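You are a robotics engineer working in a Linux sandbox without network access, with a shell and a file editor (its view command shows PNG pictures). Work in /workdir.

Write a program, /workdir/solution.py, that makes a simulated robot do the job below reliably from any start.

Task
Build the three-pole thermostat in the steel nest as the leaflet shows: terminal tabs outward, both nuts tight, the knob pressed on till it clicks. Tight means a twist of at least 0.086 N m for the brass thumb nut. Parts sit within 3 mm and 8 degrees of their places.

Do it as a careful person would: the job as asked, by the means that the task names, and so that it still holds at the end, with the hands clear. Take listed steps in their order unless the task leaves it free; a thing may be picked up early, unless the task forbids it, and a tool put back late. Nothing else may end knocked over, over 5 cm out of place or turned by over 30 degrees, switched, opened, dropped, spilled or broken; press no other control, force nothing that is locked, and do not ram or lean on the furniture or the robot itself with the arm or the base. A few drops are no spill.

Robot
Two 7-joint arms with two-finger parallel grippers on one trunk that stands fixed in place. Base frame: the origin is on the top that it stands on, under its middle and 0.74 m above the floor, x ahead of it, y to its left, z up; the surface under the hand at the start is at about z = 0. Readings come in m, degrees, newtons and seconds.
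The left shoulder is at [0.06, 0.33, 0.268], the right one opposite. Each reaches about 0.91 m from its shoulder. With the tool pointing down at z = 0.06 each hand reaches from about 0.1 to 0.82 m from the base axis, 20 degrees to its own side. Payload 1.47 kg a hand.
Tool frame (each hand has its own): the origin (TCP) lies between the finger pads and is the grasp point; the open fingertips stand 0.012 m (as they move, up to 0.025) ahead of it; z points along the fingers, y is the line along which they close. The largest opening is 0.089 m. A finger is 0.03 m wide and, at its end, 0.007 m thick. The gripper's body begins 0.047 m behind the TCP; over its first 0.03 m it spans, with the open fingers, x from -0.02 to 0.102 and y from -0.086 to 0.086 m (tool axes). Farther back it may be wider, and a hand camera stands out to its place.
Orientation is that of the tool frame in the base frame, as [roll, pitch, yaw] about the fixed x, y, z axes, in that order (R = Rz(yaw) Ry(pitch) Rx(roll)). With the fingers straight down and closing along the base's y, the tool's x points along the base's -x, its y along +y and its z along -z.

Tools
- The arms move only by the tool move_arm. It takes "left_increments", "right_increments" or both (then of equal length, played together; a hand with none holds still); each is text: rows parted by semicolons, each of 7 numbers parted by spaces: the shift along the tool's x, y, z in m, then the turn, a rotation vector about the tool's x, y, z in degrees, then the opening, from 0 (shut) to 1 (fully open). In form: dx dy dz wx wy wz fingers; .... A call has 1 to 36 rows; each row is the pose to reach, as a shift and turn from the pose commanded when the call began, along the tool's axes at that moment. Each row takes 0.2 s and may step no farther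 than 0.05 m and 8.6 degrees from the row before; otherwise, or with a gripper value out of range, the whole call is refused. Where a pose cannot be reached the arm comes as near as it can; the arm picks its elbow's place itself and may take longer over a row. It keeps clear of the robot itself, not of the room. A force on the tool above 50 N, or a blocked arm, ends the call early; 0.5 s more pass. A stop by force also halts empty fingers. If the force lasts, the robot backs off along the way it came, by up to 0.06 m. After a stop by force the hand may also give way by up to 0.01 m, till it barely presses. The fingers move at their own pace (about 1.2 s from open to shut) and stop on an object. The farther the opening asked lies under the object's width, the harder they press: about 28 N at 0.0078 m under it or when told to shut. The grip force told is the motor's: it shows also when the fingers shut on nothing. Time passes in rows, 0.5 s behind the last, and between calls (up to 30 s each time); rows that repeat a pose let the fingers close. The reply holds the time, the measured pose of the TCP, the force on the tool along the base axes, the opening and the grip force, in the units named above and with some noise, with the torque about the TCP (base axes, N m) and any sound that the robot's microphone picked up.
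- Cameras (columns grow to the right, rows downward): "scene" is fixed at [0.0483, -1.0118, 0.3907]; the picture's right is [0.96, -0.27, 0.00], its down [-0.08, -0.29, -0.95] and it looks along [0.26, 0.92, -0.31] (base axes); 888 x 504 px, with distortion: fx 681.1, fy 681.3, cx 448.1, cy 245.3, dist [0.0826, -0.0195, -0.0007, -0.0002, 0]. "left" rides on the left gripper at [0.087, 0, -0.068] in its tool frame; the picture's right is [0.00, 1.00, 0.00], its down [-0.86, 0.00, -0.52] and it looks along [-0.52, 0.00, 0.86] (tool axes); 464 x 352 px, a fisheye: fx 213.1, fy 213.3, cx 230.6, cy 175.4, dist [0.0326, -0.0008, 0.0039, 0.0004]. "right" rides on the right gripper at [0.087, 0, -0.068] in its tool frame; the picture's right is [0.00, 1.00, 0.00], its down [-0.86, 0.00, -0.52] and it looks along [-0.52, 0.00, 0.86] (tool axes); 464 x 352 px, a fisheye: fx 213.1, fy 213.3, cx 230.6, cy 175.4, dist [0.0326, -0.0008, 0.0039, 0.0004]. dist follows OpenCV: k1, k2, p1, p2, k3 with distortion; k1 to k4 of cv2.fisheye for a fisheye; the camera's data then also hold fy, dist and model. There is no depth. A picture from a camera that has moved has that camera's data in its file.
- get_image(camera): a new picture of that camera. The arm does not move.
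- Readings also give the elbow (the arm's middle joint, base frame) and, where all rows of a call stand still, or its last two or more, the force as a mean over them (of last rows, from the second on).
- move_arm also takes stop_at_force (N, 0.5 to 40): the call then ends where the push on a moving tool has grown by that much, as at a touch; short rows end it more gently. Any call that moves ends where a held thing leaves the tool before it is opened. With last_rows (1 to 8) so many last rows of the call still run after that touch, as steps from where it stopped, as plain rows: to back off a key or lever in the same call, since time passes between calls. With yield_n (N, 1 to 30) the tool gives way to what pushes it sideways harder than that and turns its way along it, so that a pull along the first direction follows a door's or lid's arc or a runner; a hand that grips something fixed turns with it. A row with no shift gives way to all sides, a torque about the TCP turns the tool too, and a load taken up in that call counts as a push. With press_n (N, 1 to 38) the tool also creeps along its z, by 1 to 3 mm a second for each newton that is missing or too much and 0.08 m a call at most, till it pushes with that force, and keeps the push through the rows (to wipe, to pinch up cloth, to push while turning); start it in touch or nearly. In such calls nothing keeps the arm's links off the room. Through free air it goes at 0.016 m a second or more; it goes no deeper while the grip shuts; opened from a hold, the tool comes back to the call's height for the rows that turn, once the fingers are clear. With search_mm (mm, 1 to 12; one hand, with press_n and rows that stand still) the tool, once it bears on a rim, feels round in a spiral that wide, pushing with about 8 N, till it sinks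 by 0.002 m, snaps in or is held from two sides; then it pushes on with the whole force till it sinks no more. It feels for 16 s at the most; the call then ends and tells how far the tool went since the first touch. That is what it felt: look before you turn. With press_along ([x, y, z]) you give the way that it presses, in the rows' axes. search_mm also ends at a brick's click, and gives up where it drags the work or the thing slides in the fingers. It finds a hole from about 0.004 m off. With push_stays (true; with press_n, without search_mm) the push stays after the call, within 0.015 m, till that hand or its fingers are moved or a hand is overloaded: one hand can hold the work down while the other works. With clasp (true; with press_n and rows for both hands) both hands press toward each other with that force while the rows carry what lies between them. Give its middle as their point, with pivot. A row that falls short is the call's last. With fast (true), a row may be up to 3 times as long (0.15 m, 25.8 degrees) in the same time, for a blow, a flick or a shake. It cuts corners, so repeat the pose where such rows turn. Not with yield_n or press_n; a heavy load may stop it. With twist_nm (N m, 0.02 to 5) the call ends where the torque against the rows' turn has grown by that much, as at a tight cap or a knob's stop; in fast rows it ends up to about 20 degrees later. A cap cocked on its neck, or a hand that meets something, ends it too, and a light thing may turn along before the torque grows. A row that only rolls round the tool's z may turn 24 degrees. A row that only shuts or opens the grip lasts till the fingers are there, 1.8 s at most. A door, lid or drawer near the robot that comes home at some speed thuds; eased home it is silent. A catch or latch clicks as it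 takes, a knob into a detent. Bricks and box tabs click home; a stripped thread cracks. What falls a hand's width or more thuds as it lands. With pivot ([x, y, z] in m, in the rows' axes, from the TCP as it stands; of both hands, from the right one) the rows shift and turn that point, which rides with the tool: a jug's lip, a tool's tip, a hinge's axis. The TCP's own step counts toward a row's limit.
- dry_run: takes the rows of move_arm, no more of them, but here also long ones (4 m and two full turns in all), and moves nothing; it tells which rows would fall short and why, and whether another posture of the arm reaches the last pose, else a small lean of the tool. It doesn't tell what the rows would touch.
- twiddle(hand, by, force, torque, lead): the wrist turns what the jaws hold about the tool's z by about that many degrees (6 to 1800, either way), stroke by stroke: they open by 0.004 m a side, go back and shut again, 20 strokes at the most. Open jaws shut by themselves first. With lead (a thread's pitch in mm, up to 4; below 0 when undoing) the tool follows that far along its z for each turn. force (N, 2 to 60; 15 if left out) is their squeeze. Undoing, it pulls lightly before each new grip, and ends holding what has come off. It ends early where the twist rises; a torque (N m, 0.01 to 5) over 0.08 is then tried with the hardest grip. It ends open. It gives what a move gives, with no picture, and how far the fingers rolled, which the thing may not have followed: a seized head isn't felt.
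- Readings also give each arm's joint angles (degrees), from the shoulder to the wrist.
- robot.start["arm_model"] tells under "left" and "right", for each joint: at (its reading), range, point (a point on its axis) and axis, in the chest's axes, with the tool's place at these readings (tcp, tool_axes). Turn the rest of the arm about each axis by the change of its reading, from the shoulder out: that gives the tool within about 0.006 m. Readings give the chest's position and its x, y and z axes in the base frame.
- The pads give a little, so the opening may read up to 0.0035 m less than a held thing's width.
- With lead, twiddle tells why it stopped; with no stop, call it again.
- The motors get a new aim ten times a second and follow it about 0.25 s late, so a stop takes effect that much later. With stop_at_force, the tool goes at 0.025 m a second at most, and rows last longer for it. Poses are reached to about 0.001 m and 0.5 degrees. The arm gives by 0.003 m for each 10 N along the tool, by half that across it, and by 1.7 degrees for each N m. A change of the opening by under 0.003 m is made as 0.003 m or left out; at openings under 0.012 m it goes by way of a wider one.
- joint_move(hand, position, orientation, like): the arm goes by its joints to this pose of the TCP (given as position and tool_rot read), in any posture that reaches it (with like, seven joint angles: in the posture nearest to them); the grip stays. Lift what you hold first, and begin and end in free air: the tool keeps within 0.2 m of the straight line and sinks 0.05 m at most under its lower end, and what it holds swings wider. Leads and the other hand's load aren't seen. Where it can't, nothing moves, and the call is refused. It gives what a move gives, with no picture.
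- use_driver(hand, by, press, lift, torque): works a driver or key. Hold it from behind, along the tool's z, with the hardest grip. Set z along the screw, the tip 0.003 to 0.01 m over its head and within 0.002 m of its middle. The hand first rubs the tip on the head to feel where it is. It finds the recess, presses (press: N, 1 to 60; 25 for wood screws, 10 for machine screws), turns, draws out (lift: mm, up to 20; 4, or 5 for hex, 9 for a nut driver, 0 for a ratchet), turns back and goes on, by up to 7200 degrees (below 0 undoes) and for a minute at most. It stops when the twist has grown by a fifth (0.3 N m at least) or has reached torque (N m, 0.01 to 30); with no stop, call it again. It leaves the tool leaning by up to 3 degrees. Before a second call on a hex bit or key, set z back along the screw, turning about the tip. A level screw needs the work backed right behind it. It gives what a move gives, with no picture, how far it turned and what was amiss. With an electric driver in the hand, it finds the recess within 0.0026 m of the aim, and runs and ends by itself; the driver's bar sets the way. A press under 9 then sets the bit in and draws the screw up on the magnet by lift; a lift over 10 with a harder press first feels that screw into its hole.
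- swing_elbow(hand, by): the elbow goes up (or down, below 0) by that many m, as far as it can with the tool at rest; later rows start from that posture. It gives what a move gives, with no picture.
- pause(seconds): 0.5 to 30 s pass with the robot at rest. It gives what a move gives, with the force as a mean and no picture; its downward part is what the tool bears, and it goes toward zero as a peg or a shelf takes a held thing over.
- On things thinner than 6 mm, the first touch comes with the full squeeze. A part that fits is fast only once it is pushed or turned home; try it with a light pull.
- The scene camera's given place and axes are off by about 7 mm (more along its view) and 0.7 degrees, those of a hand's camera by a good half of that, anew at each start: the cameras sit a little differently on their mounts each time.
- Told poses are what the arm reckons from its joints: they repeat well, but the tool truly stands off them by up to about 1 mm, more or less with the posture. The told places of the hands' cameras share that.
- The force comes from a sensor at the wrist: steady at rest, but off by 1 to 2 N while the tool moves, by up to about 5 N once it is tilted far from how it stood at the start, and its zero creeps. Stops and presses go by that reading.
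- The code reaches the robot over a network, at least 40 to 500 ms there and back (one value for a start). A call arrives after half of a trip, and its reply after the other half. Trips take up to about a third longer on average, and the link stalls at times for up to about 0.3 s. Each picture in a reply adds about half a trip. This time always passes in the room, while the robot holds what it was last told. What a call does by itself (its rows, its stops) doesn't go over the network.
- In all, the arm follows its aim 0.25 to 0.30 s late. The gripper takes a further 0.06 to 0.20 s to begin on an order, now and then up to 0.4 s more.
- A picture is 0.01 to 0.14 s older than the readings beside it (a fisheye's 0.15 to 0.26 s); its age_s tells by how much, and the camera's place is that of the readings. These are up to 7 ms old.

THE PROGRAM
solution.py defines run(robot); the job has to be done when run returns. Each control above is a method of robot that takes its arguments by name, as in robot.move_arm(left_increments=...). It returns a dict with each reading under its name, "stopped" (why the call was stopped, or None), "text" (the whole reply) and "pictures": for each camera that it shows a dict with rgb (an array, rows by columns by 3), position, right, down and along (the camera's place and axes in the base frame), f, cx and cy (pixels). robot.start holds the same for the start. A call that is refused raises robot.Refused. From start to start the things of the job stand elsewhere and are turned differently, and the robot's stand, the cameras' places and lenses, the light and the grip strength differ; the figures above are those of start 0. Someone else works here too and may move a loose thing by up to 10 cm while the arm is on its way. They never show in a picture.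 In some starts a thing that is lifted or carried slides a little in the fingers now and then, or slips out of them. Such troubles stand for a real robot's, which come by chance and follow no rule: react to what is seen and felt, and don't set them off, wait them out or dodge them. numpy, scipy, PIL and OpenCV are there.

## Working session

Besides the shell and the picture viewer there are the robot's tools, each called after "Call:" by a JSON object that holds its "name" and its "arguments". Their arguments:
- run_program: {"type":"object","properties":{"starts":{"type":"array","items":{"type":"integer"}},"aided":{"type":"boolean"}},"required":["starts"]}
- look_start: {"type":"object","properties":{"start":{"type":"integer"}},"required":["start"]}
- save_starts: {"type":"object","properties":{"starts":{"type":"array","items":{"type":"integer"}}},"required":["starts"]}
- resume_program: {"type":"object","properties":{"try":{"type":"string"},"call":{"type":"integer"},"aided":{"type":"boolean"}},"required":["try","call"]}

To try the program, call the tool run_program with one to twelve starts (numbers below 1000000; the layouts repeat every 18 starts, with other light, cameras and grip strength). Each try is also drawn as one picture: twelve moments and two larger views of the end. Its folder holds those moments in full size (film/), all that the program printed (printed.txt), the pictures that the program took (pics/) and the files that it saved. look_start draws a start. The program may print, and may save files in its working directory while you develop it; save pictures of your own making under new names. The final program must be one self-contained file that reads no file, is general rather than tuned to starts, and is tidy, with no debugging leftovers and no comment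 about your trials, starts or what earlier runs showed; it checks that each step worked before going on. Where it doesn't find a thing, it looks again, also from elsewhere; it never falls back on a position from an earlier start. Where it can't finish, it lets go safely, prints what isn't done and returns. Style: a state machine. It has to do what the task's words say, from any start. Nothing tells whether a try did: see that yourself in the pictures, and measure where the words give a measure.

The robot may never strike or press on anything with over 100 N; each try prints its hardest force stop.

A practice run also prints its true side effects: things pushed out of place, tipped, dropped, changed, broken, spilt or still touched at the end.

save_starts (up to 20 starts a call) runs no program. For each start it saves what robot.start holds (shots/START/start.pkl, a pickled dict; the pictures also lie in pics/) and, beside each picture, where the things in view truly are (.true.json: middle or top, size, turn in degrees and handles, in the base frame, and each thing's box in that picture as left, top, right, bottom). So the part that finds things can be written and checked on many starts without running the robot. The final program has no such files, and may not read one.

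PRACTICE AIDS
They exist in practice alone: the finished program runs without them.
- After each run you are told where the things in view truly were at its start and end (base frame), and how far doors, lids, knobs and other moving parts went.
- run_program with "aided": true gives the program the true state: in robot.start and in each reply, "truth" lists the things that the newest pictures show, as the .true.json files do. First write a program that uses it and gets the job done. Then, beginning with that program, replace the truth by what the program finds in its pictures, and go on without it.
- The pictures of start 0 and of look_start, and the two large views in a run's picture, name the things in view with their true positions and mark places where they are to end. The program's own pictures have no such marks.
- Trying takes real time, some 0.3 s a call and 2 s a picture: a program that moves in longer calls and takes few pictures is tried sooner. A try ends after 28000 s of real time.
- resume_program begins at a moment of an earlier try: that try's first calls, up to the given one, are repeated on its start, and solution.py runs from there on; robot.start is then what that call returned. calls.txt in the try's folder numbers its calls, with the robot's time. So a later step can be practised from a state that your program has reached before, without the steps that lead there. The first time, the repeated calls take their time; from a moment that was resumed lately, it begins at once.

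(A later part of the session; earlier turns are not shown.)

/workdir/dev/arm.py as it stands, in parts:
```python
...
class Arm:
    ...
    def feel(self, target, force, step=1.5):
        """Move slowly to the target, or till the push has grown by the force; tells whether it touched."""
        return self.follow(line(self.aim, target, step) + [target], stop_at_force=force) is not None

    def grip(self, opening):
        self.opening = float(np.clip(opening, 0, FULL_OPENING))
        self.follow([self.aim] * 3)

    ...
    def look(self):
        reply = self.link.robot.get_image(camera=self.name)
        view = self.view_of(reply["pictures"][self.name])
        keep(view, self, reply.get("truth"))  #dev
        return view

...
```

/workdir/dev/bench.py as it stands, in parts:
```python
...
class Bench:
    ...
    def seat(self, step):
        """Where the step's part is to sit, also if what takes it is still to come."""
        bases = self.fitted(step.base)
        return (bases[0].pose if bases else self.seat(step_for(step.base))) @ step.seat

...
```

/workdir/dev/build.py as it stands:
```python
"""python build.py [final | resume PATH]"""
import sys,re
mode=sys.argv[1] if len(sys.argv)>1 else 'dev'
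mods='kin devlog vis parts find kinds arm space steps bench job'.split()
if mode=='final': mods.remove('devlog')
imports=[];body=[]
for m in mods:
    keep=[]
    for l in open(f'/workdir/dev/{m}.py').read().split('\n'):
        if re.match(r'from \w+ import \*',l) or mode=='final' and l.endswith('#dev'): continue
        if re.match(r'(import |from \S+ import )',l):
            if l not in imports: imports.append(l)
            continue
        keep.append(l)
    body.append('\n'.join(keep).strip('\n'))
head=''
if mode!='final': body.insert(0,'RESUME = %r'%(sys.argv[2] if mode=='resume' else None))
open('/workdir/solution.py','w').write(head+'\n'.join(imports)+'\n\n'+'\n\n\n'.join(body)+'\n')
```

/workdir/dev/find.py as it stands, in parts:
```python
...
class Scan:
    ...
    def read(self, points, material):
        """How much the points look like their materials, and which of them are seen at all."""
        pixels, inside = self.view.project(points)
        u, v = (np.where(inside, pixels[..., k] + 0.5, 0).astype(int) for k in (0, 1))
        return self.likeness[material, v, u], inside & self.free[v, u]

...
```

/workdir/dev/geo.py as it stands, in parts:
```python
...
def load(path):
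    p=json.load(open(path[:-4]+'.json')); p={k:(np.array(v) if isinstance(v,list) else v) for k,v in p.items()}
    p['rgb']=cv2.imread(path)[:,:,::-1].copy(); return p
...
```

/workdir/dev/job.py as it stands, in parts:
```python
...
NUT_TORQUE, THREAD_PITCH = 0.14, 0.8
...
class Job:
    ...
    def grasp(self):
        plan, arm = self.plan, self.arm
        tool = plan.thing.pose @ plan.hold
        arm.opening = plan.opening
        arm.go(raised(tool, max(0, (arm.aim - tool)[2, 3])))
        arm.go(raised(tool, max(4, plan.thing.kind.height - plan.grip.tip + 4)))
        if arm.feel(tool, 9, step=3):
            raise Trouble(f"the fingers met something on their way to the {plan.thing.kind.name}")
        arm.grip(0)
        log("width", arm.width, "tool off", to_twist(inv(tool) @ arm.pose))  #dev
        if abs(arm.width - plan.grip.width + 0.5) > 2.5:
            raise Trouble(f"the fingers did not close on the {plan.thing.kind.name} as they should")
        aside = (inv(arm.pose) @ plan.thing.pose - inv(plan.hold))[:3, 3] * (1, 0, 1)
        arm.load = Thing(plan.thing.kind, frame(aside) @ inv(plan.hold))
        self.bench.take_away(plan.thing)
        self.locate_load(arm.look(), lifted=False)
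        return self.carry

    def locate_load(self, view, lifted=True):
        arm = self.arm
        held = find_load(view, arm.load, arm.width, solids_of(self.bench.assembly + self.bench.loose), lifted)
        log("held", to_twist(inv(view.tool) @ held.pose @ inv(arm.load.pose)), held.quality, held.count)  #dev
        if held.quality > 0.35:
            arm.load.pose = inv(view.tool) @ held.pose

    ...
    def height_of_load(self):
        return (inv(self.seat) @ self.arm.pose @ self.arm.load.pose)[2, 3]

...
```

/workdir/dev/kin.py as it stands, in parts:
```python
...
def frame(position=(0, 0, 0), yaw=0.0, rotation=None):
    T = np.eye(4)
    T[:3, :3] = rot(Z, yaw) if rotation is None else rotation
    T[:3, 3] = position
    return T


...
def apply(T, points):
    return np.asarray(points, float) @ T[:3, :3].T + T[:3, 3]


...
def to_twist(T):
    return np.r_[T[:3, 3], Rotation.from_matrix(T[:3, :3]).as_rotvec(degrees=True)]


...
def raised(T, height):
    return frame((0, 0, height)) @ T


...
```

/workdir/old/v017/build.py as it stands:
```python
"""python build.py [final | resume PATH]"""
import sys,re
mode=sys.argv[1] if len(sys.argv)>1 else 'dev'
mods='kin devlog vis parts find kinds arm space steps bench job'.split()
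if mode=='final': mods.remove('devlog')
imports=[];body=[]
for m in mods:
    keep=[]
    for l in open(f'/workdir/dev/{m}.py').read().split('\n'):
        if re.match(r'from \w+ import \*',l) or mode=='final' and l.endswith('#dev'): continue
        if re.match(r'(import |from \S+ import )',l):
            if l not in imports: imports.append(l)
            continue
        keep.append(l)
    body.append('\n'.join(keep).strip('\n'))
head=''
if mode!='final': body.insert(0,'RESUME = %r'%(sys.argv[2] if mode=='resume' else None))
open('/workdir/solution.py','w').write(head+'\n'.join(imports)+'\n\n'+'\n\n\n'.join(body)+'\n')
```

View /tmp/o.png

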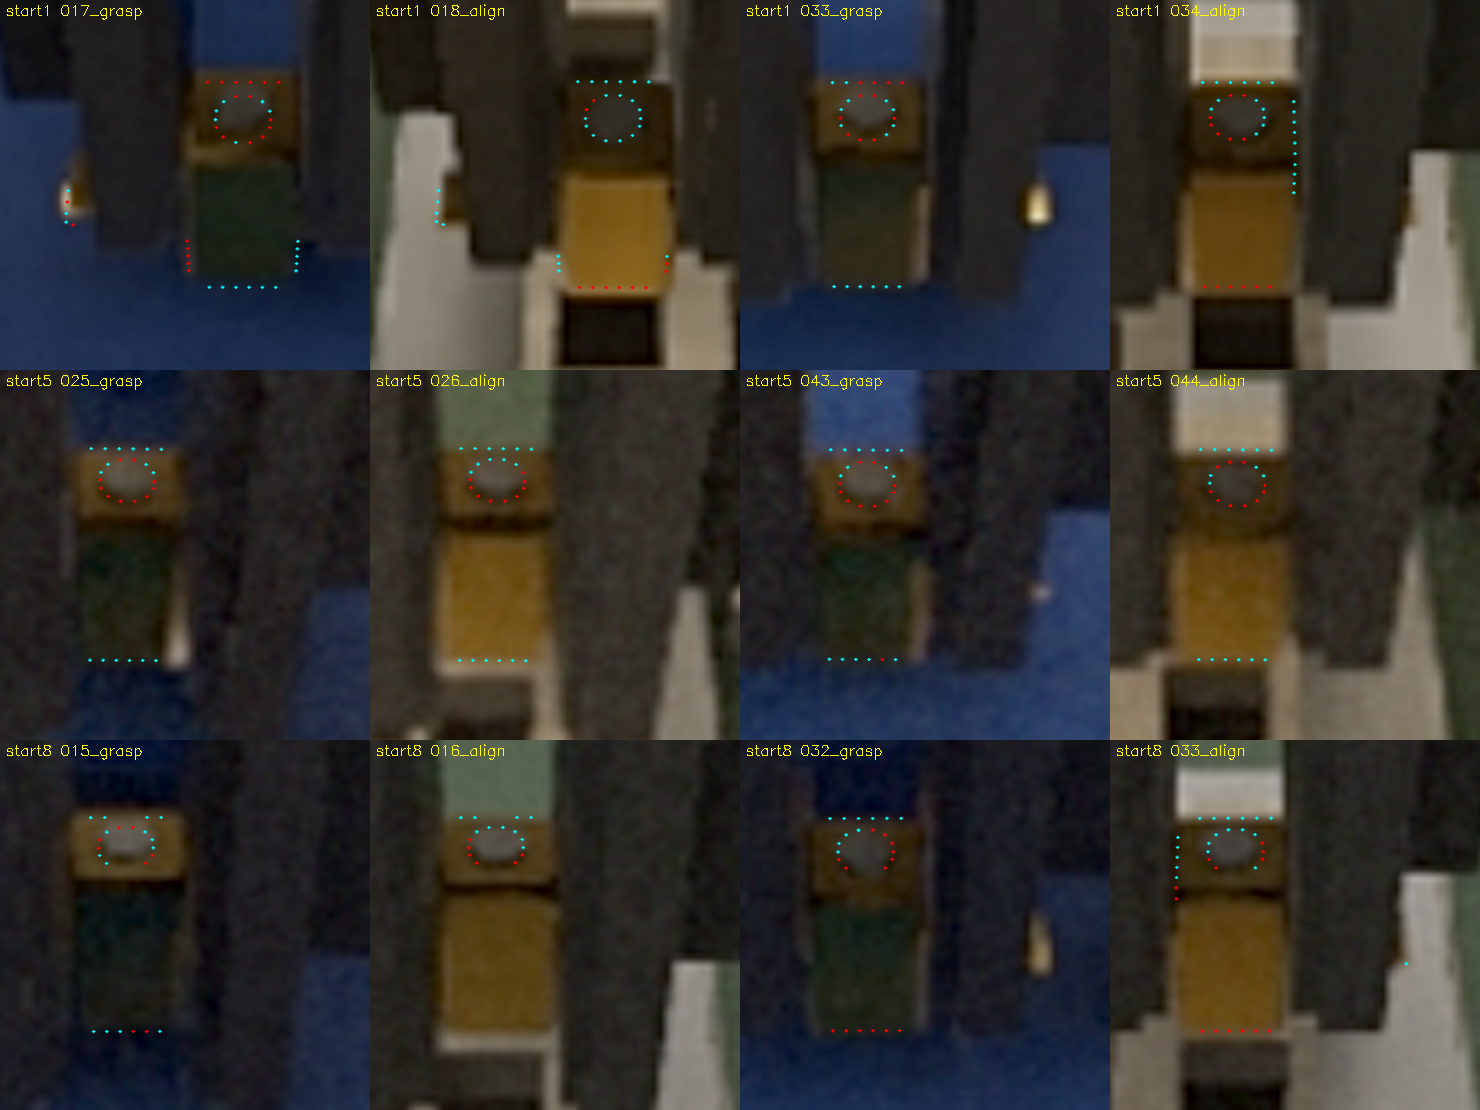

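```bash
cd /workdir/dev; python - <<'E'
def sub(f,a,b,n=1):
    s=open(f).read(); assert s.count(a)>=1,(f,a); open(f,'w').write(s.replace(a,b) if n==0 else s.replace(a,b,n))
sub('build.py',"if mode=='final': mods.remove('devlog')","if mode=='final': mods.remove('devlog')\nif mode=='exp': mods.append(sys.argv[2])")
sub('job.py',"        self.locate_load(arm.look(), lifted=False)\n","")
E
cat > xnut.py <<'E'
from job import *
class XJob(Job):
    def truth(self, tag):
        arm = self.arm
        r = self.link.robot.get_image(camera=arm.name); DEV['calls'] += 1
        t = [x for x in r.get('truth', []) if ('nut' in x['name'] or 'bracket' in x['name']) and np.linalg.norm(np.array(x['centre'][:2]) * 1000 - self.seat[:2, 3]) < 160]
        log("T", tag, [(x['name'][-3:], apply(inv(self.seat), np.array(x['centre']) * 1000).round(1).tolist(), x['yaw'], x['foot_top_z']) for x in t])
    def insert(self):
        if self.step.kind is not NUT:
            return super().insert()
        arm, step = self.arm, self.step
        self.n = getattr(self, 'n', 0) + 1; self.tries.clear()
        if self.n > 9: return None
        rng = np.random.default_rng(self.n + int(arm.aim[0, 3]))
        a = rng.uniform(0, 360); off = rot(Z, a) @ X * [0, 0.5, 1.0, 0.7, 1.3, 0.7, 1.6, 0.5, 1.0][self.n - 1]
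        tool = frame(off) @ self.seat @ inv(arm.load.pose)
        arm.go(raised(tool, step.entry + 3))
        zero = arm.force
        touched = arm.feel(raised(tool, -3), 7)
        log("X offset", off, "height", self.height_of_load(), "F", arm.force - zero, "off", to_twist(inv(self.seat) @ arm.pose @ arm.load.pose)[:3])
        self.truth("touch")
        if self.height_of_load() < 7.0:
            stopped = arm.use("twiddle", by=300, lead=THREAD_PITCH, torque=NUT_TORQUE)
            self.truth("turned")
            if stopped and "nothing" in stopped: return None
            for _ in range(2):
                stopped = arm.use("twiddle", by=-600, lead=-THREAD_PITCH)
                self.truth("undone")
                if stopped: break
            arm.grip(0)
            if arm.width < 10: return None
        arm.go(raised(arm.aim, 20 - self.height_of_load()))
        arm.go(raised(tool, 20))
        return self.align
def run(robot):
    DEV["file"] = open("log.txt", "w")
    job = XJob(robot); DEV["job"] = job
    job.todo = [s for s in STEPS if s.kind in (BODY, YOKE, BRACKET, NUT)]
    job.run(job.orient)
E
python build.py exp xnut
```

```text
(no output)
```

Call:
{"name": "run_program", "arguments": {"starts": [5,8,0,7,12,16], "aided": true}}

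```text
start 5: the program ran to its end; ended at 640 s after 230 calls; force stops 0; side effects: tp nut1 is still touched; picture: runs/020_start5/film.png
truly, at the start (base frame, m): ceramic switch body middle [0.157, -0.187, 0.036], turned 30.0 degrees; brass terminal middle [0.267, -0.093, 0.013], turned 1.0 degrees; brass terminal middle [0.311, -0.089, 0.013], turned 6.0 degrees; brass terminal middle [0.356, -0.085, 0.013], turned 11.0 degrees; brass terminal middle [0.263, -0.047, 0.013], turned 1.0 degrees; brass terminal middle [0.307, -0.043, 0.013], turned 6.0 degrees; brass terminal middle [0.351, -0.039, 0.013], turned 11.0 degrees; contact bridge middle [0.249, 0.144, 0.02], turned 30.0 degrees; contact bridge middle [0.288, 0.165, 0.02], turned 26.0 degrees; contact bridge middle [0.327, 0.185, 0.02], turned 22.0 degrees; pusher yoke middle [0.455, 0.124, 0.005], turned 65.0 degrees; sensor capsule middle [0.54, -0.114, 0.008], turned -56.0 degrees; spindle bracket middle [0.79, 0.02, 0.016], turned 52.0 degrees; brass thumb nut middle [0.79, -0.087, 0.005], turned -128.0 degrees; brass thumb nut middle [0.599, 0.034, 0.005], turned -89.0 degrees; dial knob middle [0.697, -0.135, 0.01], turned -13.0 degrees
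truly, at the end (base frame, m): ceramic switch body middle [0.5, 0.03, 0.048], turned 1.0 degrees; brass terminal middle [0.267, -0.093, 0.013], turned 1.0 degrees; brass terminal middle [0.311, -0.089, 0.013], turned 6.0 degrees; brass terminal middle [0.356, -0.085, 0.013], turned 11.0 degrees; brass terminal middle [0.263, -0.047, 0.013], turned 1.0 degrees; brass terminal middle [0.307, -0.043, 0.013], turned 6.0 degrees; brass terminal middle [0.351, -0.039, 0.013], turned 11.0 degrees; contact bridge middle [0.249, 0.144, 0.02], turned 30.0 degrees; contact bridge middle [0.288, 0.165, 0.02], turned 26.0 degrees; contact bridge middle [0.327, 0.185, 0.02], turned 22.0 degrees; pusher yoke middle [0.5, 0.03, 0.032], turned -179.0 degrees; sensor capsule middle [0.54, -0.114, 0.008], turned -56.0 degrees; spindle bracket middle [0.5, 0.03, 0.084], turned 1.0 degrees; brass thumb nut middle [0.79, -0.087, 0.005], turned -128.0 degrees; brass thumb nut middle [0.536, 0.031, 0.099], turned -68.0 degrees; dial knob middle [0.697, -0.135, 0.01], turned -13.0 degrees
approach: joint_move was refused: it found no way there; nothing moved
approach: joint_move was refused: it found no way there; nothing moved

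start 8: the program ran to its end; ended at 392 s after 166 calls; force stops 0; side effects: tp nut0 is still touched; picture: runs/020_start8/film.png
truly, at the start (base frame, m): ceramic switch body middle [0.251, 0.313, 0.036], turned 69.0 degrees; brass terminal middle [0.223, 0.186, 0.013], turned -94.0 degrees; brass terminal middle [0.223, 0.142, 0.013], turned -89.0 degrees; brass terminal middle [0.223, 0.098, 0.013], turned -84.0 degrees; brass terminal middle [0.269, 0.186, 0.013], turned -94.0 degrees; brass terminal middle [0.269, 0.142, 0.013], turned -89.0 degrees; brass terminal middle [0.269, 0.098, 0.013], turned -84.0 degrees; contact bridge middle [0.465, 0.111, 0.02], turned -97.0 degrees; contact bridge middle [0.457, 0.068, 0.02], turned -101.0 degrees; contact bridge middle [0.449, 0.025, 0.02], turned -105.0 degrees; pusher yoke middle [0.193, -0.062, 0.005], turned -11.0 degrees; sensor capsule middle [0.44, -0.123, 0.008], turned 165.0 degrees; spindle bracket middle [0.078, -0.126, 0.016], turned -127.0 degrees; brass thumb nut middle [0.381, -0.47, 0.005], turned -69.0 degrees; brass thumb nut middle [0.281, -0.355, 0.005], turned -170.0 degrees; dial knob middle [0.386, -0.304, 0.01], turned -157.0 degrees
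truly, at the end (base frame, m): ceramic switch body middle [0.33, -0.1, 0.048], turned 90.0 degrees; brass terminal middle [0.223, 0.186, 0.013], turned -94.0 degrees; brass terminal middle [0.223, 0.142, 0.013], turned -89.0 degrees; brass terminal middle [0.223, 0.098, 0.013], turned -84.0 degrees; brass terminal middle [0.269, 0.186, 0.013], turned -94.0 degrees; brass terminal middle [0.269, 0.142, 0.013], turned -89.0 degrees; brass terminal middle [0.269, 0.098, 0.013], turned -84.0 degrees; contact bridge middle [0.465, 0.111, 0.02], turned -97.0 degrees; contact bridge middle [0.457, 0.068, 0.02], turned -101.0 degrees; contact bridge middle [0.449, 0.025, 0.02], turned -105.0 degrees; pusher yoke middle [0.33, -0.099, 0.032], turned -90.0 degrees; sensor capsule middle [0.44, -0.123, 0.008], turned 165.0 degrees; spindle bracket middle [0.33, -0.099, 0.084], turned -90.0 degrees; brass thumb nut middle [0.329, -0.133, 0.102], turned -112.0 degrees; brass thumb nut middle [0.281, -0.355, 0.005], turned -170.0 degrees; dial knob middle [0.386, -0.304, 0.01], turned -157.0 degrees

start 0: the program ran to its end; ended at 548 s after 174 calls; force stops 0; side effects: tp nut1 is still touched; picture: runs/020_start0/film.png
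truly, at the start (base frame, m): ceramic switch body middle [0.222, 0.233, 0.036], turned -124.0 degrees; brass terminal middle [0.195, 0.076, 0.013], turned -107.0 degrees; brass terminal middle [0.185, 0.032, 0.013], turned -102.0 degrees; brass terminal middle [0.176, -0.011, 0.013], turned -97.0 degrees; brass terminal middle [0.24, 0.065, 0.013], turned -107.0 degrees; brass terminal middle [0.23, 0.022, 0.013], turned -102.0 degrees; brass terminal middle [0.221, -0.021, 0.013], turned -97.0 degrees; contact bridge middle [0.404, 0.064, 0.02], turned -59.0 degrees; contact bridge middle [0.425, 0.025, 0.02], turned -63.0 degrees; contact bridge middle [0.445, -0.013, 0.02], turned -67.0 degrees; pusher yoke middle [0.222, -0.238, 0.005], turned 136.0 degrees; sensor capsule middle [0.492, -0.486, 0.008], turned -2.0 degrees; spindle bracket middle [0.331, -0.487, 0.016], turned -163.0 degrees; brass thumb nut middle [0.334, -0.254, 0.005], turned 84.0 degrees; brass thumb nut middle [0.395, -0.363, 0.005], turned 162.0 degrees; dial knob middle [0.413, -0.23, 0.01], turned 33.0 degrees
truly, at the end (base frame, m): ceramic switch body middle [0.33, -0.15, 0.048], turned -90.0 degrees; brass terminal middle [0.195, 0.076, 0.013], turned -107.0 degrees; brass terminal middle [0.185, 0.032, 0.013], turned -102.0 degrees; brass terminal middle [0.176, -0.011, 0.013], turned -97.0 degrees; brass terminal middle [0.24, 0.065, 0.013], turned -107.0 degrees; brass terminal middle [0.23, 0.022, 0.013], turned -102.0 degrees; brass terminal middle [0.221, -0.021, 0.013], turned -97.0 degrees; contact bridge middle [0.404, 0.064, 0.02], turned -59.0 degrees; contact bridge middle [0.425, 0.025, 0.02], turned -63.0 degrees; contact bridge middle [0.445, -0.013, 0.02],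 turned -67.0 degrees; pusher yoke middle [0.331, -0.151, 0.032], turned 90.0 degrees; sensor capsule middle [0.492, -0.486, 0.008], turned -2.0 degrees; spindle bracket middle [0.33, -0.151, 0.084], turned -91.0 degrees; brass thumb nut middle [0.334, -0.254, 0.005], turned 84.0 degrees; brass thumb nut middle [0.33, -0.186, 0.1], turned 23.0 degrees; dial knob middle [0.413, -0.23, 0.01], turned 33.0 degrees

start 7: the program ran to its end; ended at 537 s after 182 calls; force stops 0; side effects: tp nut1 is still touched; picture: runs/020_start7/film.png
truly, at the start (base frame, m): ceramic switch body middle [0.269, 0.3, 0.036], turned -129.0 degrees; brass terminal middle [0.209, 0.113, 0.013], turned -94.0 degrees; brass terminal middle [0.209, 0.069, 0.013], turned -89.0 degrees; brass terminal middle [0.209, 0.024, 0.013], turned -84.0 degrees; brass terminal middle [0.255, 0.114, 0.013], turned -94.0 degrees; brass terminal middle [0.255, 0.069, 0.013], turned -89.0 degrees; brass terminal middle [0.255, 0.025, 0.013], turned -84.0 degrees; contact bridge middle [0.435, 0.144, 0.02], turned -112.0 degrees; contact bridge middle [0.416, 0.104, 0.02], turned -116.0 degrees; contact bridge middle [0.397, 0.064, 0.02], turned -120.0 degrees; pusher yoke middle [0.198, -0.129, 0.005], turned 25.0 degrees; sensor capsule middle [0.446, -0.113, 0.008], turned -22.0 degrees; spindle bracket middle [0.292, -0.257, 0.016], turned 87.0 degrees; brass thumb nut middle [0.305, -0.416, 0.005], turned 156.0 degrees; brass thumb nut middle [0.447, -0.429, 0.005], turned -69.0 degrees; dial knob middle [0.386, -0.277, 0.01], turned -109.0 degrees
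truly, at the end (base frame, m): ceramic switch body middle [0.33, -0.1, 0.048], turned -90.0 degrees; brass terminal middle [0.209, 0.113, 0.013], turned -94.0 degrees; brass terminal middle [0.209, 0.069, 0.013], turned -89.0 degrees; brass terminal middle [0.209, 0.024, 0.013], turned -84.0 degrees; brass terminal middle [0.255, 0.114, 0.013], turned -94.0 degrees; brass terminal middle [0.255, 0.069, 0.013], turned -89.0 degrees; brass terminal middle [0.255, 0.025, 0.013], turned -84.0 degrees; contact bridge middle [0.397, 0.064, 0.02], turned -120.0 degrees; pusher yoke middle [0.329, -0.101, 0.032], turned 91.0 degrees; sensor capsule middle [0.446, -0.113, 0.008], turned -22.0 degrees; spindle bracket middle [0.329, -0.1, 0.084], turned 90.0 degrees; brass thumb nut middle [0.305, -0.416, 0.005], turned 156.0 degrees; brass thumb nut middle [0.33, -0.134, 0.102], turned -112.0 degrees; dial knob middle [0.386, -0.277, 0.01], turned -109.0 degrees; terminal tray middle [0.232, 0.069, 0.007], turned -90.0 degrees; bridge tray middle [0.416, 0.104, 0.007], turned -115.0 degrees

start 12: the program ran to its end; ended at 301 s after 127 calls; force stops 0; side effects: tp nut0 is still touched; picture: runs/020_start12/film.png
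truly, at the start (base frame, m): ceramic switch body middle [0.472, 0.012, 0.036], turned 59.0 degrees; brass terminal middle [0.141, 0.13, 0.013], turned -93.0 degrees; brass terminal middle [0.142, 0.086, 0.013], turned -88.0 degrees; brass terminal middle [0.143, 0.041, 0.013], turned -83.0 degrees; brass terminal middle [0.187, 0.131, 0.013], turned -93.0 degrees; brass terminal middle [0.188, 0.087, 0.013], turned -88.0 degrees; brass terminal middle [0.189, 0.042, 0.013], turned -83.0 degrees; contact bridge middle [0.313, 0.258, 0.02], turned -67.0 degrees; contact bridge middle [0.328, 0.217, 0.02], turned -71.0 degrees; contact bridge middle [0.343, 0.176, 0.02], turned -75.0 degrees; pusher yoke middle [0.419, -0.237, 0.005], turned -173.0 degrees; sensor capsule middle [0.452, -0.126, 0.008], turned -87.0 degrees; spindle bracket middle [0.25, -0.301, 0.016], turned 156.0 degrees; brass thumb nut middle [0.299, -0.134, 0.005], turned 139.0 degrees; brass thumb nut middle [0.062, -0.155, 0.005], turned -123.0 degrees; dial knob middle [0.23, -0.216, 0.01], turned -100.0 degrees
truly, at the end (base frame, m): ceramic switch body middle [0.33, -0.05, 0.048], turned 90.0 degrees; brass terminal middle [0.141, 0.13, 0.013], turned -93.0 degrees; brass terminal middle [0.142, 0.086, 0.013], turned -88.0 degrees; brass terminal middle [0.143, 0.041, 0.013], turned -83.0 degrees; brass terminal middle [0.187, 0.131, 0.013], turned -93.0 degrees; brass terminal middle [0.188, 0.087, 0.013], turned -88.0 degrees; brass terminal middle [0.189, 0.042, 0.013], turned -83.0 degrees; contact bridge middle [0.313, 0.258, 0.02], turned -67.0 degrees; contact bridge middle [0.328, 0.217, 0.02], turned -71.0 degrees; contact bridge middle [0.343, 0.176, 0.02], turned -75.0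 degrees; pusher yoke middle [0.331, -0.05, 0.032], turned -90.0 degrees; sensor capsule middle [0.452, -0.126, 0.008], turned -87.0 degrees; spindle bracket middle [0.33, -0.051, 0.084], turned 90.0 degrees; brass thumb nut middle [0.332, -0.085, 0.101], turned -145.0 degrees; brass thumb nut middle [0.062, -0.155, 0.005], turned -123.0 degrees; dial knob middle [0.23, -0.216, 0.01], turned -100.0 degrees
Not done: nut 1, nut 2

start 16: the program ran to its end; ended at 317 s after 136 calls; force stops 0; side effects: tp nut0 is still touched; picture: runs/020_start16/film.png
truly, at the start (base frame, m): ceramic switch body middle [0.391, 0.348, 0.036], turned 74.0 degrees; brass terminal middle [0.304, 0.177, 0.013], turned -92.0 degrees; brass terminal middle [0.306, 0.132, 0.013], turned -87.0 degrees; brass terminal middle [0.308, 0.088, 0.013], turned -82.0 degrees; brass terminal middle [0.35, 0.178, 0.013], turned -92.0 degrees; brass terminal middle [0.352, 0.134, 0.013], turned -87.0 degrees; brass terminal middle [0.354, 0.09, 0.013], turned -82.0 degrees; contact bridge middle [0.489, 0.131, 0.02], turned -81.0 degrees; contact bridge middle [0.494, 0.087, 0.02], turned -85.0 degrees; contact bridge middle [0.499, 0.043, 0.02], turned -89.0 degrees; pusher yoke middle [0.189, -0.028, 0.005], turned -1.0 degrees; sensor capsule middle [0.627, -0.371, 0.008], turned 48.0 degrees; spindle bracket middle [0.246, -0.317, 0.016], turned 118.0 degrees; brass thumb nut middle [0.483, -0.21, 0.005], turned -40.0 degrees; brass thumb nut middle [0.404, -0.436, 0.005], turned -168.0 degrees; dial knob middle [0.507, -0.267, 0.01], turned -89.0 degrees
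truly, at the end (base frame, m): ceramic switch body middle [0.38, -0.05, 0.048], turned -90.0 degrees; brass terminal middle [0.304, 0.177, 0.013], turned -92.0 degrees; brass terminal middle [0.306, 0.132, 0.013], turned -87.0 degrees; brass terminal middle [0.308, 0.088, 0.013], turned -82.0 degrees; brass terminal middle [0.35, 0.178, 0.013], turned -92.0 degrees; brass terminal middle [0.352, 0.134, 0.013], turned -87.0 degrees; brass terminal middle [0.354, 0.09, 0.013], turned -82.0 degrees; contact bridge middle [0.489, 0.131, 0.02], turned -81.0 degrees; contact bridge middle [0.494, 0.087, 0.02], turned -85.0 degrees; contact bridge middle [0.499, 0.043, 0.02], turned -89.0 degrees; pusher yoke middle [0.38, -0.051, 0.032], turned 90.0 degrees; sensor capsule middle [0.627, -0.371, 0.008], turned 48.0 degrees; spindle bracket middle [0.38, -0.051, 0.084], turned 90.0 degrees; brass thumb nut middle [0.382, -0.086, 0.103], turned 49.0 degrees; brass thumb nut middle [0.404, -0.436, 0.005], turned -168.0 degrees; dial knob middle [0.507, -0.267, 0.01], turned -89.0 degrees
Not done: nut 1, nut 2
```

```bash
cd /workdir/runs; for s in 5 8 0 7 12 16; do echo "== $s"; awk '/== insert nut/{f=1} f' 020_start$s/log.txt | grep " X offset\| T \|twiddle\|TROUBLE" | sed -e "s/('ket'[^)]*),* *//; s/~ twiddle {'by': //; s/, 'lead.*} z/ z/; s/X offset//; s/fingers rolled/r/; s/   */ /g" | cut -c1-190 | awk '{$1="";$2="";print}' | head -42; done
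```

```text
== 5
  [0. 0. 0.] height 7.13 F [-1.5 0.4 0.8] off [-0.02 -0.35 7.13]
  T touch [('nut', [-0.2, -0.0, 11.9], -88.0, [0.083, 0.093])]
  [-0.49 -0.08 0. ] height 4.56 F [-0.8 0. 0.9] off [-0.71 0.2 4.56]
  T touch [('nut', [-1.2, 1.0, 9.7], -88.0, [0.081, 0.091])]
  300 z 108.3 F [-0.1, -0.1, -0.5] w 24.8 ['r: 300.0', 'strokes: 3']
  T turned [('nut', [-1.2, 1.0, 8.7], -28.0, [0.08, 0.09])]
  -600 z 114.2 F [-0.1, 0.1, -0.5] w 16.1 ['r: -460.0', 'strokes: 3', 'stopped: it has come off its thread and is still held']
  T undone [('nut', [-1.2, 1.0, 14.7], 72.0, [0.086, 0.097])]
  [-0.99 -0.16 0. ] height 4.02 F [-0.1 -0.4 1.1] off [-0.92 -0.99 4.02]
  T touch [('nut', [-1.1, -0.6, 9.6], -88.0, [0.081, 0.091])]
  300 z 107.6 F [-0.1, 0.1, -0.2] w 24.8 ['r: 300.0', 'strokes: 3']
  T turned [('nut', [-1.1, 0.4, 8.6], -27.0, [0.08, 0.09])]
  -600 z 114.1 F [-0.1, 0.1, -0.7] w 16.1 ['r: -460.0', 'strokes: 3', 'stopped: it has come off its thread and is still held']
  T undone [('nut', [-1.1, 0.4, 15.6], 74.0, [0.087, 0.097])]
  [0.7 0.08 0. ] height 7.94 F [0.1 0. 0.6] off [ 1.47 -0.59 7.94]
  T touch [('nut', [0.9, -0.5, 12.5], -86.0, [0.084, 0.094])]
  [-0.13 -1.29 0. ] height 4.83 F [-0.7 0.1 -3.3] off [-0.81 -1.1 4.83]
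  T touch [('nut', [-0.1, -1.7, 12.5], -86.0, [0.084, 0.094])]
  300 z 109.4 F [-0.2, 0.0, -0.4] w 24.8 ['r: 300.0', 'strokes: 3']
  T turned [('nut', [-1.1, -0.7, 9.5], -24.0, [0.081, 0.091])]
  -600 z 115.5 F [0.2, 0.4, -0.8] w 16.1 ['r: -280.0', 'strokes: 2', 'stopped: it has come off its thread and is still held']
  T undone [('nut', [-1.1, 0.2, 15.5], -104.0, [0.087, 0.097])]
  [ 0.69 -0.09 0. ] height 7.15 F [0.1 0.1 0.7] off [0.23 0.13 7.15]
  T touch [('nut', [0.7, 0.3, 12.6], 97.0, [0.084, 0.094])]
  [-0.76 1.41 0. ] height 7.25 F [0.2 0.3 0.7] off [0.36 1.64 7.25]
  T touch [('nut', [0.8, 2.3, 12.6], 96.0, [0.084, 0.094])]
  [-0.49 0.11 0. ] height 3.66 F [-0.6 0. 0.7] off [-0.93 -0.54 3.66]
  T touch [('nut', [-1.1, -0.5, 9.6], 96.0, [0.081, 0.091])]
  300 z 108.7 F [-0.1, 0.0, -0.4] w 24.8 ['r: 300.0', 'strokes: 3']
  T turned [('nut', [-1.1, 0.5, 8.6], 159.0, [0.08, 0.09])]
  -600 z 114.8 F [-0.1, 0.0, -0.9] w 15.6 ['r: -460.0', 'strokes: 3', 'stopped: it has come off its thread and is still held']
  T undone [('nut', [-1.1, 0.4, 14.6], -99.0, [0.086, 0.097])]
  [-0.47 0.88 0. ] height 6.09 F [-0.2 0.2 0.8] off [0.15 0.66 6.09]
  T touch [('nut', [1.4, 0.9, 12.5], 101.0, [0.084, 0.094])]
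  300 z 112.5 F [-0.1, 0.1, -0.6] w 24.0 ['r: 300.0', 'strokes: 3']
  T turned [('nut', [-0.6, 0.9, 9.5], 171.0, [0.081, 0.091])]
  -600 z 118.3 F [0.0, 0.2, -0.8] w 14.9 ['r: -280.0', 'strokes: 2', 'stopped: it has come off its thread and is still held']
  T undone [('nut', [-0.6, 0.9, 14.5], 92.0, [0.086, 0.097])]
== 8
  [-0. 0. 0.] height 7.73 F [0. 0. 0.1] off [ 0.06 -0.33 7.73]
  T touch [('nut', [-1.1, 0.2, 12.1], 66.0, [0.083, 0.093])]
  [0.34 0.36 0. ] height 8.17 F [-0.2 -0.1 0.8] off [-0.09 -0.58 8.17]
  T touch [('nut', [-0.9, 0.4, 13.1], 67.0, [0.084, 0.094])]
  [-0.94 0.34 0. ] height 5.64 F [-0.6 -0.1 0.5] off [0.66 0.47 5.64]
  T touch [('nut', [-0.2, 1.1, 10.1], 67.0, [0.081, 0.091])]
  300 z 107.5 F [-0.4, 0.0, 0.0] w 24.0 ['r: 300.0', 'strokes: 3']
  T turned [('nut', [-0.2, 1.1, 9.1], 127.0, [0.08, 0.09])]
  -600 z 114.0 F [-0.7, -0.1, -0.4] w 14.9 ['r: -400.0', 'strokes: 3', 'stopped: it has come off its thread and is still held']
  T undone [('nut', [0.6, 1.8, 15.1], 168.0, [0.086, 0.096])]
  [ 0.61 -0.34 0. ] height 7.69 F [0.1 0.1 0.1] off [-0.78 -0.69 7.69]
  T touch [('nut', [-0.2, -1.2, 13.0], 67.0, [0.084, 0.094])]
  [-0.61 1.15 0. ] height 7.43 F [-0.4 0.2 0.5] off [ 0.67 -0.45 7.43]
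  T touch [('nut', [0.7, -0.6, 12.9], 68.0, [0.084, 0.094])]
  [-0.33 0.62 0. ] height 7.40 F [-0.2 -0.5 0.7] off [ 0.97 -0.21 7.4 ]
  T touch [('nut', [0.7, -0.5, 13.0], 67.0, [0.084, 0.094])]
  [1.57 0.29 0. ] height 7.67 F [-0.1 -0.1 0.5] off [-0.91 -1.92 7.67]
  T touch [('nut', [-0.7, -2.1, 12.9], 68.0, [0.084, 0.094])]
  [-0.13 0.48 0. ] height 6.66 F [-0.1 -0.5 -0.3] off [ 0.25 -0.12 6.66]
  T touch [('nut', [0.6, -0.5, 12.1], 67.0, [0.083, 0.093])]
  300 z 109.9 F [-0.5, 0.2, -0.6] w 24.0 ['r: 300.0', 'strokes: 3']
  T turned [('nut', [-0.1, 0.2, 10.1], 128.0, [0.081, 0.091])]
  -600 z 115.7 F [-0.4, 0.2, -0.6] w 14.9 ['r: -225.0', 'strokes: 2', 'stopped: it has come off its thread and is still held']
  T undone [('nut', [0.6, 0.9, 16.1], -7.0, [0.086, 0.097])]
  [-0.26 0.96 0. ] height 7.66 F [-0.4 -0.2 0.3] off [ 1.06 -0.82 7.66]
  T touch [('nut', [1.1, -1.3, 12.9], -112.0, [0.084, 0.094])]
== 0
  [-0. 0. 0.] height 7.86 F [-0.6 0.5 0.6] off [0.46 0.27 7.86]
  T touch [('nut', [-30.7, -61.9, -70.2], 84.0, [0.0, 0.01]), ('nut', [1.1, -0.4, 13.6], -167.0, [0.083, 0.094])]
  [0.34 0.36 0. ] height 7.71 F [-0.8 0.3 0.3] off [0.45 0.01 7.71]
  T touch [('nut', [-31.0, -61.8, -70.5], 84.0, [0.0, 0.01]), ('nut', [0.8, -0.5, 12.5], -167.0, [0.083, 0.094])]
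  [ 0.87 -0.49 0. ] height 7.87 F [0.1 0.1 0.5] off [ 0.96 -1.52 7.87]
  T touch [('nut', [-31.3, -61.7, -70.5], 84.0, [0.0, 0.01]), ('nut', [1.0, -1.8, 13.5], -166.0, [0.084, 0.094])]
  [-0.33 0.62 0. ] height 5.14 F [-0.4 0.1 0.4] off [-0.47 0.97 5.14]
  T touch [('nut', [-31.7, -61.6, -70.4], 84.0, [0.0, 0.01]), ('nut', [-0.5, 0.1, 10.5], -164.0, [0.081, 0.091])]
  300 z 107.1 F [-0.7, -0.5, -0.1] w 24.0 ['r: 300.0', 'strokes: 3']
  T turned [('nut', [-31.7, -61.6, -70.4], 84.0, [0.0, 0.01]), ('nut', [-0.5, 0.1, 9.5], -98.0, [0.08, 0.09])]
  -600 z 114.5 F [-0.6, -0.7, -0.2] w 14.9 ['r: -440.0', 'strokes: 3', 'stopped: it has come off its thread and is still held']
  T undone [('nut', [-31.7, -61.6, -70.4], 84.0, [0.0, 0.01]), ('nut', [0.8, 0.5, 15.6], -17.0, [0.086, 0.097])]
  [-0.61 1.15 0. ] height 7.55 F [0. 0. 0.7] off [0.24 1.3 7.55]
  T touch [('nut', [-31.8, -61.4, -70.6], 84.0, [0.0, 0.01]), ('nut', [1.3, 1.2, 13.6], -158.0, [0.084, 0.094])]
  [ 0.66 -0.24 0. ] height 6.83 F [-0.5 -0.3 0.3] off [ 0.2 -0.54 6.83]
  T touch [('nut', [-32.0, -61.2, -70.8], 84.0, [0.0, 0.01]), ('nut', [0.2, -0.3, 13.4], -157.0, [0.084, 0.094])]
  300 z 111.9 F [-0.3, -0.4, -0.1] w 23.6 ['r: 300.0', 'strokes: 3']
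  T turned [('nut', [-32.0, -61.2, -70.8], 84.0, [0.0, 0.01]), ('nut', [-0.6, 0.2, 10.4], -87.0, [0.081, 0.091])]
  -600 z 117.3 F [-0.3, -0.6, -0.1] w 15.6 ['r: -260.0', 'strokes: 2', 'stopped: it has come off its thread and is still held']
  T undone [('nut', [-32.0, -61.2, -70.8], 84.0, [0.0, 0.01]), ('nut', [-0.7, 0.2, 15.4], 173.0, [0.086, 0.096])]
  [ 0.02 -1.6 0. ] height 8.37 F [ 0.2 -0.3 0.2] off [ 0.22 -1.19 8.37]
  T touch [('nut', [-30.9, -61.4, -70.5], 84.0, [0.0, 0.01]), ('nut', [-0.1, -1.8, 13.5], 32.0, [0.084, 0.094])]
  [ 0.01 -0.5 0. ] height 4.35 F [-0.5 -0.2 0.7] off [-0.69 -0.19 4.35]
  T touch [('nut', [-30.3, -61.9, -71.1], 84.0, [0.0, 0.01]), ('nut', [0.3, -0.2, 10.1], 25.0, [0.081, 0.091])]
  300 z 111.4 F [-0.3, -0.3, 0.0] w 24.0 ['r: 300.0', 'strokes: 3']
  T turned [('nut', [-30.3, -61.9, -71.1], 84.0, [0.0, 0.01]), ('nut', [0.3, -0.2, 9.1], 84.0, [0.08, 0.09])]
  -600 z 117.7 F [-0.3, -0.5, -0.7] w 14.9 ['r: -440.0', 'strokes: 3', 'stopped: it has come off its thread and is still held']
  T undone [('nut', [-30.3, -61.9, -71.1], 84.0, [0.0, 0.01]), ('nut', [-0.3, -1.0, 15.1], 164.0, [0.086, 0.096])]
  [ 0.01 -1. 0. ] height 4.93 F [0.1 1.1 0.2] off [ 0.06 -0.22 4.93]
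  T touch [('nut', [-30.0, -61.7, -70.6], 84.0, [0.0, 0.01]), ('nut', [0.4, -0.6, 10.3], 24.0, [0.081, 0.091])]
  300 z 112.0 F [-0.5, -0.4, -0.6] w 24.0 ['r: 300.0', 'strokes: 3']
  T turned [('nut', [-30.0, -61.7, -70.6], 84.0, [0.0, 0.01]), ('nut', [0.9, 0.2, 9.3], 83.0, [0.08, 0.09])]
  -600 z 118.4 F [-0.5, -0.3, -0.6] w 14.9 ['r: -440.0', 'strokes: 3', 'stopped: it has come off its thread and is still held']
  T undone [('nut', [-30.0, -61.7, -70.6], 84.0, [0.0, 0.01]), ('nut', [0.9, 0.2, 15.3], 163.0, [0.086, 0.096])]
== 7
  [0. 0. 0.] height 4.63 F [-0.5 -0.3 0.4] off [0.32 0.09 4.63]
  T touch [('nut', [0.3, 0.6, 9.8], 52.0, [0.081, 0.091])]
  300 z 108.0 F [0.3, -0.2, 1.1] w 24.8 ['r: 300.0', 'strokes: 3']
  T turned [('nut', [0.3, 0.6, 8.8], 112.0, [0.08, 0.09])]
  -600 z 113.9 F [-0.5, 0.1, 0.5] w 16.1 ['r: -400.0', 'strokes: 3', 'stopped: it has come off its thread and is still held']
  T undone [('nut', [0.8, 1.5, 14.8], 154.0, [0.085, 0.096])]
  [0.34 0.36 0. ] height 7.05 F [-0.3 -0.5 -0.2] off [ 0.43 -0.74 7.05]
  T touch [('nut', [0.4, -0.4, 12.8], 54.0, [0.084, 0.094])]
  [ 0.87 -0.49 0. ] height 7.53 F [ 0.3 -0.1 1.3] off [-0.89 -0.81 7.53]
  T touch [('nut', [-1.1, -0.6, 13.0], 54.0, [0.084, 0.094])]
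  [-0.66 0.24 0. ] height 3.92 F [0. 0.1 0.8] off [-0.08 0.41 3.92]
  T touch [('nut', [-0.6, 0.2, 9.8], 57.0, [0.081, 0.091])]
  300 z 107.8 F [0.0, 0.1, 0.9] w 23.9 ['r: 300.0', 'strokes: 3']
  T turned [('nut', [-0.6, 0.2, 8.8], 126.0, [0.08, 0.09])]
  -600 z 113.1 F [-0.4, 0.3, 0.4] w 14.9 ['r: -410.0', 'strokes: 3', 'stopped: it has come off its thread and is still held']
  T undone [('nut', [0.3, -0.3, 14.8], 177.0, [0.085, 0.096])]
  [-1.22 0.44 0. ] height 6.91 F [0.3 0.3 0.4] off [0.66 0.58 6.91]
  T touch [('nut', [1.7, 0.5, 12.9], 67.0, [0.084, 0.094])]
  300 z 110.9 F [-0.2, 0.2, 0.8] w 23.9 ['r: 300.0', 'strokes: 3']
  T turned [('nut', [-0.6, 0.7, 9.9], 130.0, [0.081, 0.091])]
  -600 z 116.8 F [-0.2, -0.3, 1.0] w 14.9 ['r: -224.0', 'strokes: 2', 'stopped: it has come off its thread and is still held']
  T undone [('nut', [-0.1, 1.5, 15.9], -7.0, [0.086, 0.097])]
  [-0.33 0.62 0. ] height 7.21 F [0.3 0.1 0.4] off [ 0.69 -0.27 7.21]
  T touch [('nut', [0.7, -0.8, 13.1], -111.0, [0.084, 0.094])]
  [ 1.5 -0.55 0. ] height 7.27 F [0.2 0.1 0.5] off [-1.28 -1.73 7.27]
  T touch [('nut', [-0.8, -1.3, 12.9], -111.0, [0.084, 0.094])]
  [ 0.01 -0.5 0. ] height 3.63 F [-0.7 -0.3 0.4] off [-1.08 0.59 3.63]
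  T touch [('nut', [-0.8, 1.1, 9.8], -112.0, [0.081, 0.091])]
  300 z 109.8 F [0.0, 0.1, 0.6] w 23.9 ['r: 300.0', 'strokes: 3']
  T turned [('nut', [-1.2, 0.2, 8.8], -52.0, [0.08, 0.09])]
  -600 z 115.2 F [-0.1, 0.3, 0.8] w 14.9 ['r: -395.0', 'strokes: 3', 'stopped: it has come off its thread and is still held']
  T undone [('nut', [-1.3, 0.2, 14.8], -18.0, [0.085, 0.096])]
  [ 0.01 -1. 0. ] height 3.84 F [ 0.2 -0.1 0.6] off [-1.13 0.18 3.84]
  T touch [('nut', [-0.7, 0.4, 10.0], -112.0, [0.081, 0.091])]
  300 z 109.4 F [-0.1, 0.1, 0.6] w 23.9 ['r: 300.0', 'strokes: 3']
  T turned [('nut', [-0.7, 0.4, 9.0], -52.0, [0.08, 0.09])]
  -600 z 115.0 F [0.4, 0.4, 0.6] w 14.9 ['r: -400.0', 'strokes: 3', 'stopped: it has come off its thread and is still held']
  T undone [('nut', [-1.6, 0.9, 15.0], -13.0, [0.086, 0.096])]
== 12
  [-0. 0. 0.] height 4.89 F [0.3 0.6 0.6] off [-0.08 -0.45 4.89]
  T touch [('nut', [-0.1, 0.9, 9.4], 142.0, [0.081, 0.091])]
  300 z 107.4 F [0.4, -0.4, 0.2] w 24.8 ['r: 300.0', 'strokes: 3']
  T turned [('nut', [-0.1, 0.9, 8.4], -157.0, [0.08, 0.09])]
  -600 z 113.1 F [0.2, 0.1, -0.4] w 15.5 ['r: -310.0', 'strokes: 2', 'stopped: it has come off its thread and is still held']
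  T undone [('nut', [0.9, 0.9, 14.4], 154.0, [0.086, 0.096])]
== 16
  [ 0. -0. 0.] height 7.58 F [-0.2 0.8 0.8] off [0.08 0.03 7.58]
  T touch [('nut', [0.0, 0.8, 12.0], -39.0, [0.083, 0.094])]
  [-0.05 0.5 0. ] height 7.29 F [ 0.3 0.1 -0.1] off [0.19 0.1 7.29]
  T touch [('nut', [-0.2, 0.9, 13.0], -39.0, [0.083, 0.094])]
  [-0.95 0.31 0. ] height 4.89 F [-0.3 0.7 0.7] off [-1.33 0.58 4.89]
  T touch [('nut', [-1.2, 2.1, 9.9], -34.0, [0.081, 0.091])]
  300 z 107.8 F [0.8, 0.1, 0.5] w 24.0 ['r: 300.0', 'strokes: 3']
  T turned [('nut', [-1.2, 2.1, 8.9], 37.0, [0.08, 0.09])]
  -600 z 113.6 F [0.8, 0.1, 0.2] w 14.8 ['r: -310.0', 'strokes: 2', 'stopped: it has come off its thread and is still held']
  T undone [('nut', [-1.2, 2.1, 14.9], -13.0, [0.086, 0.096])]
```

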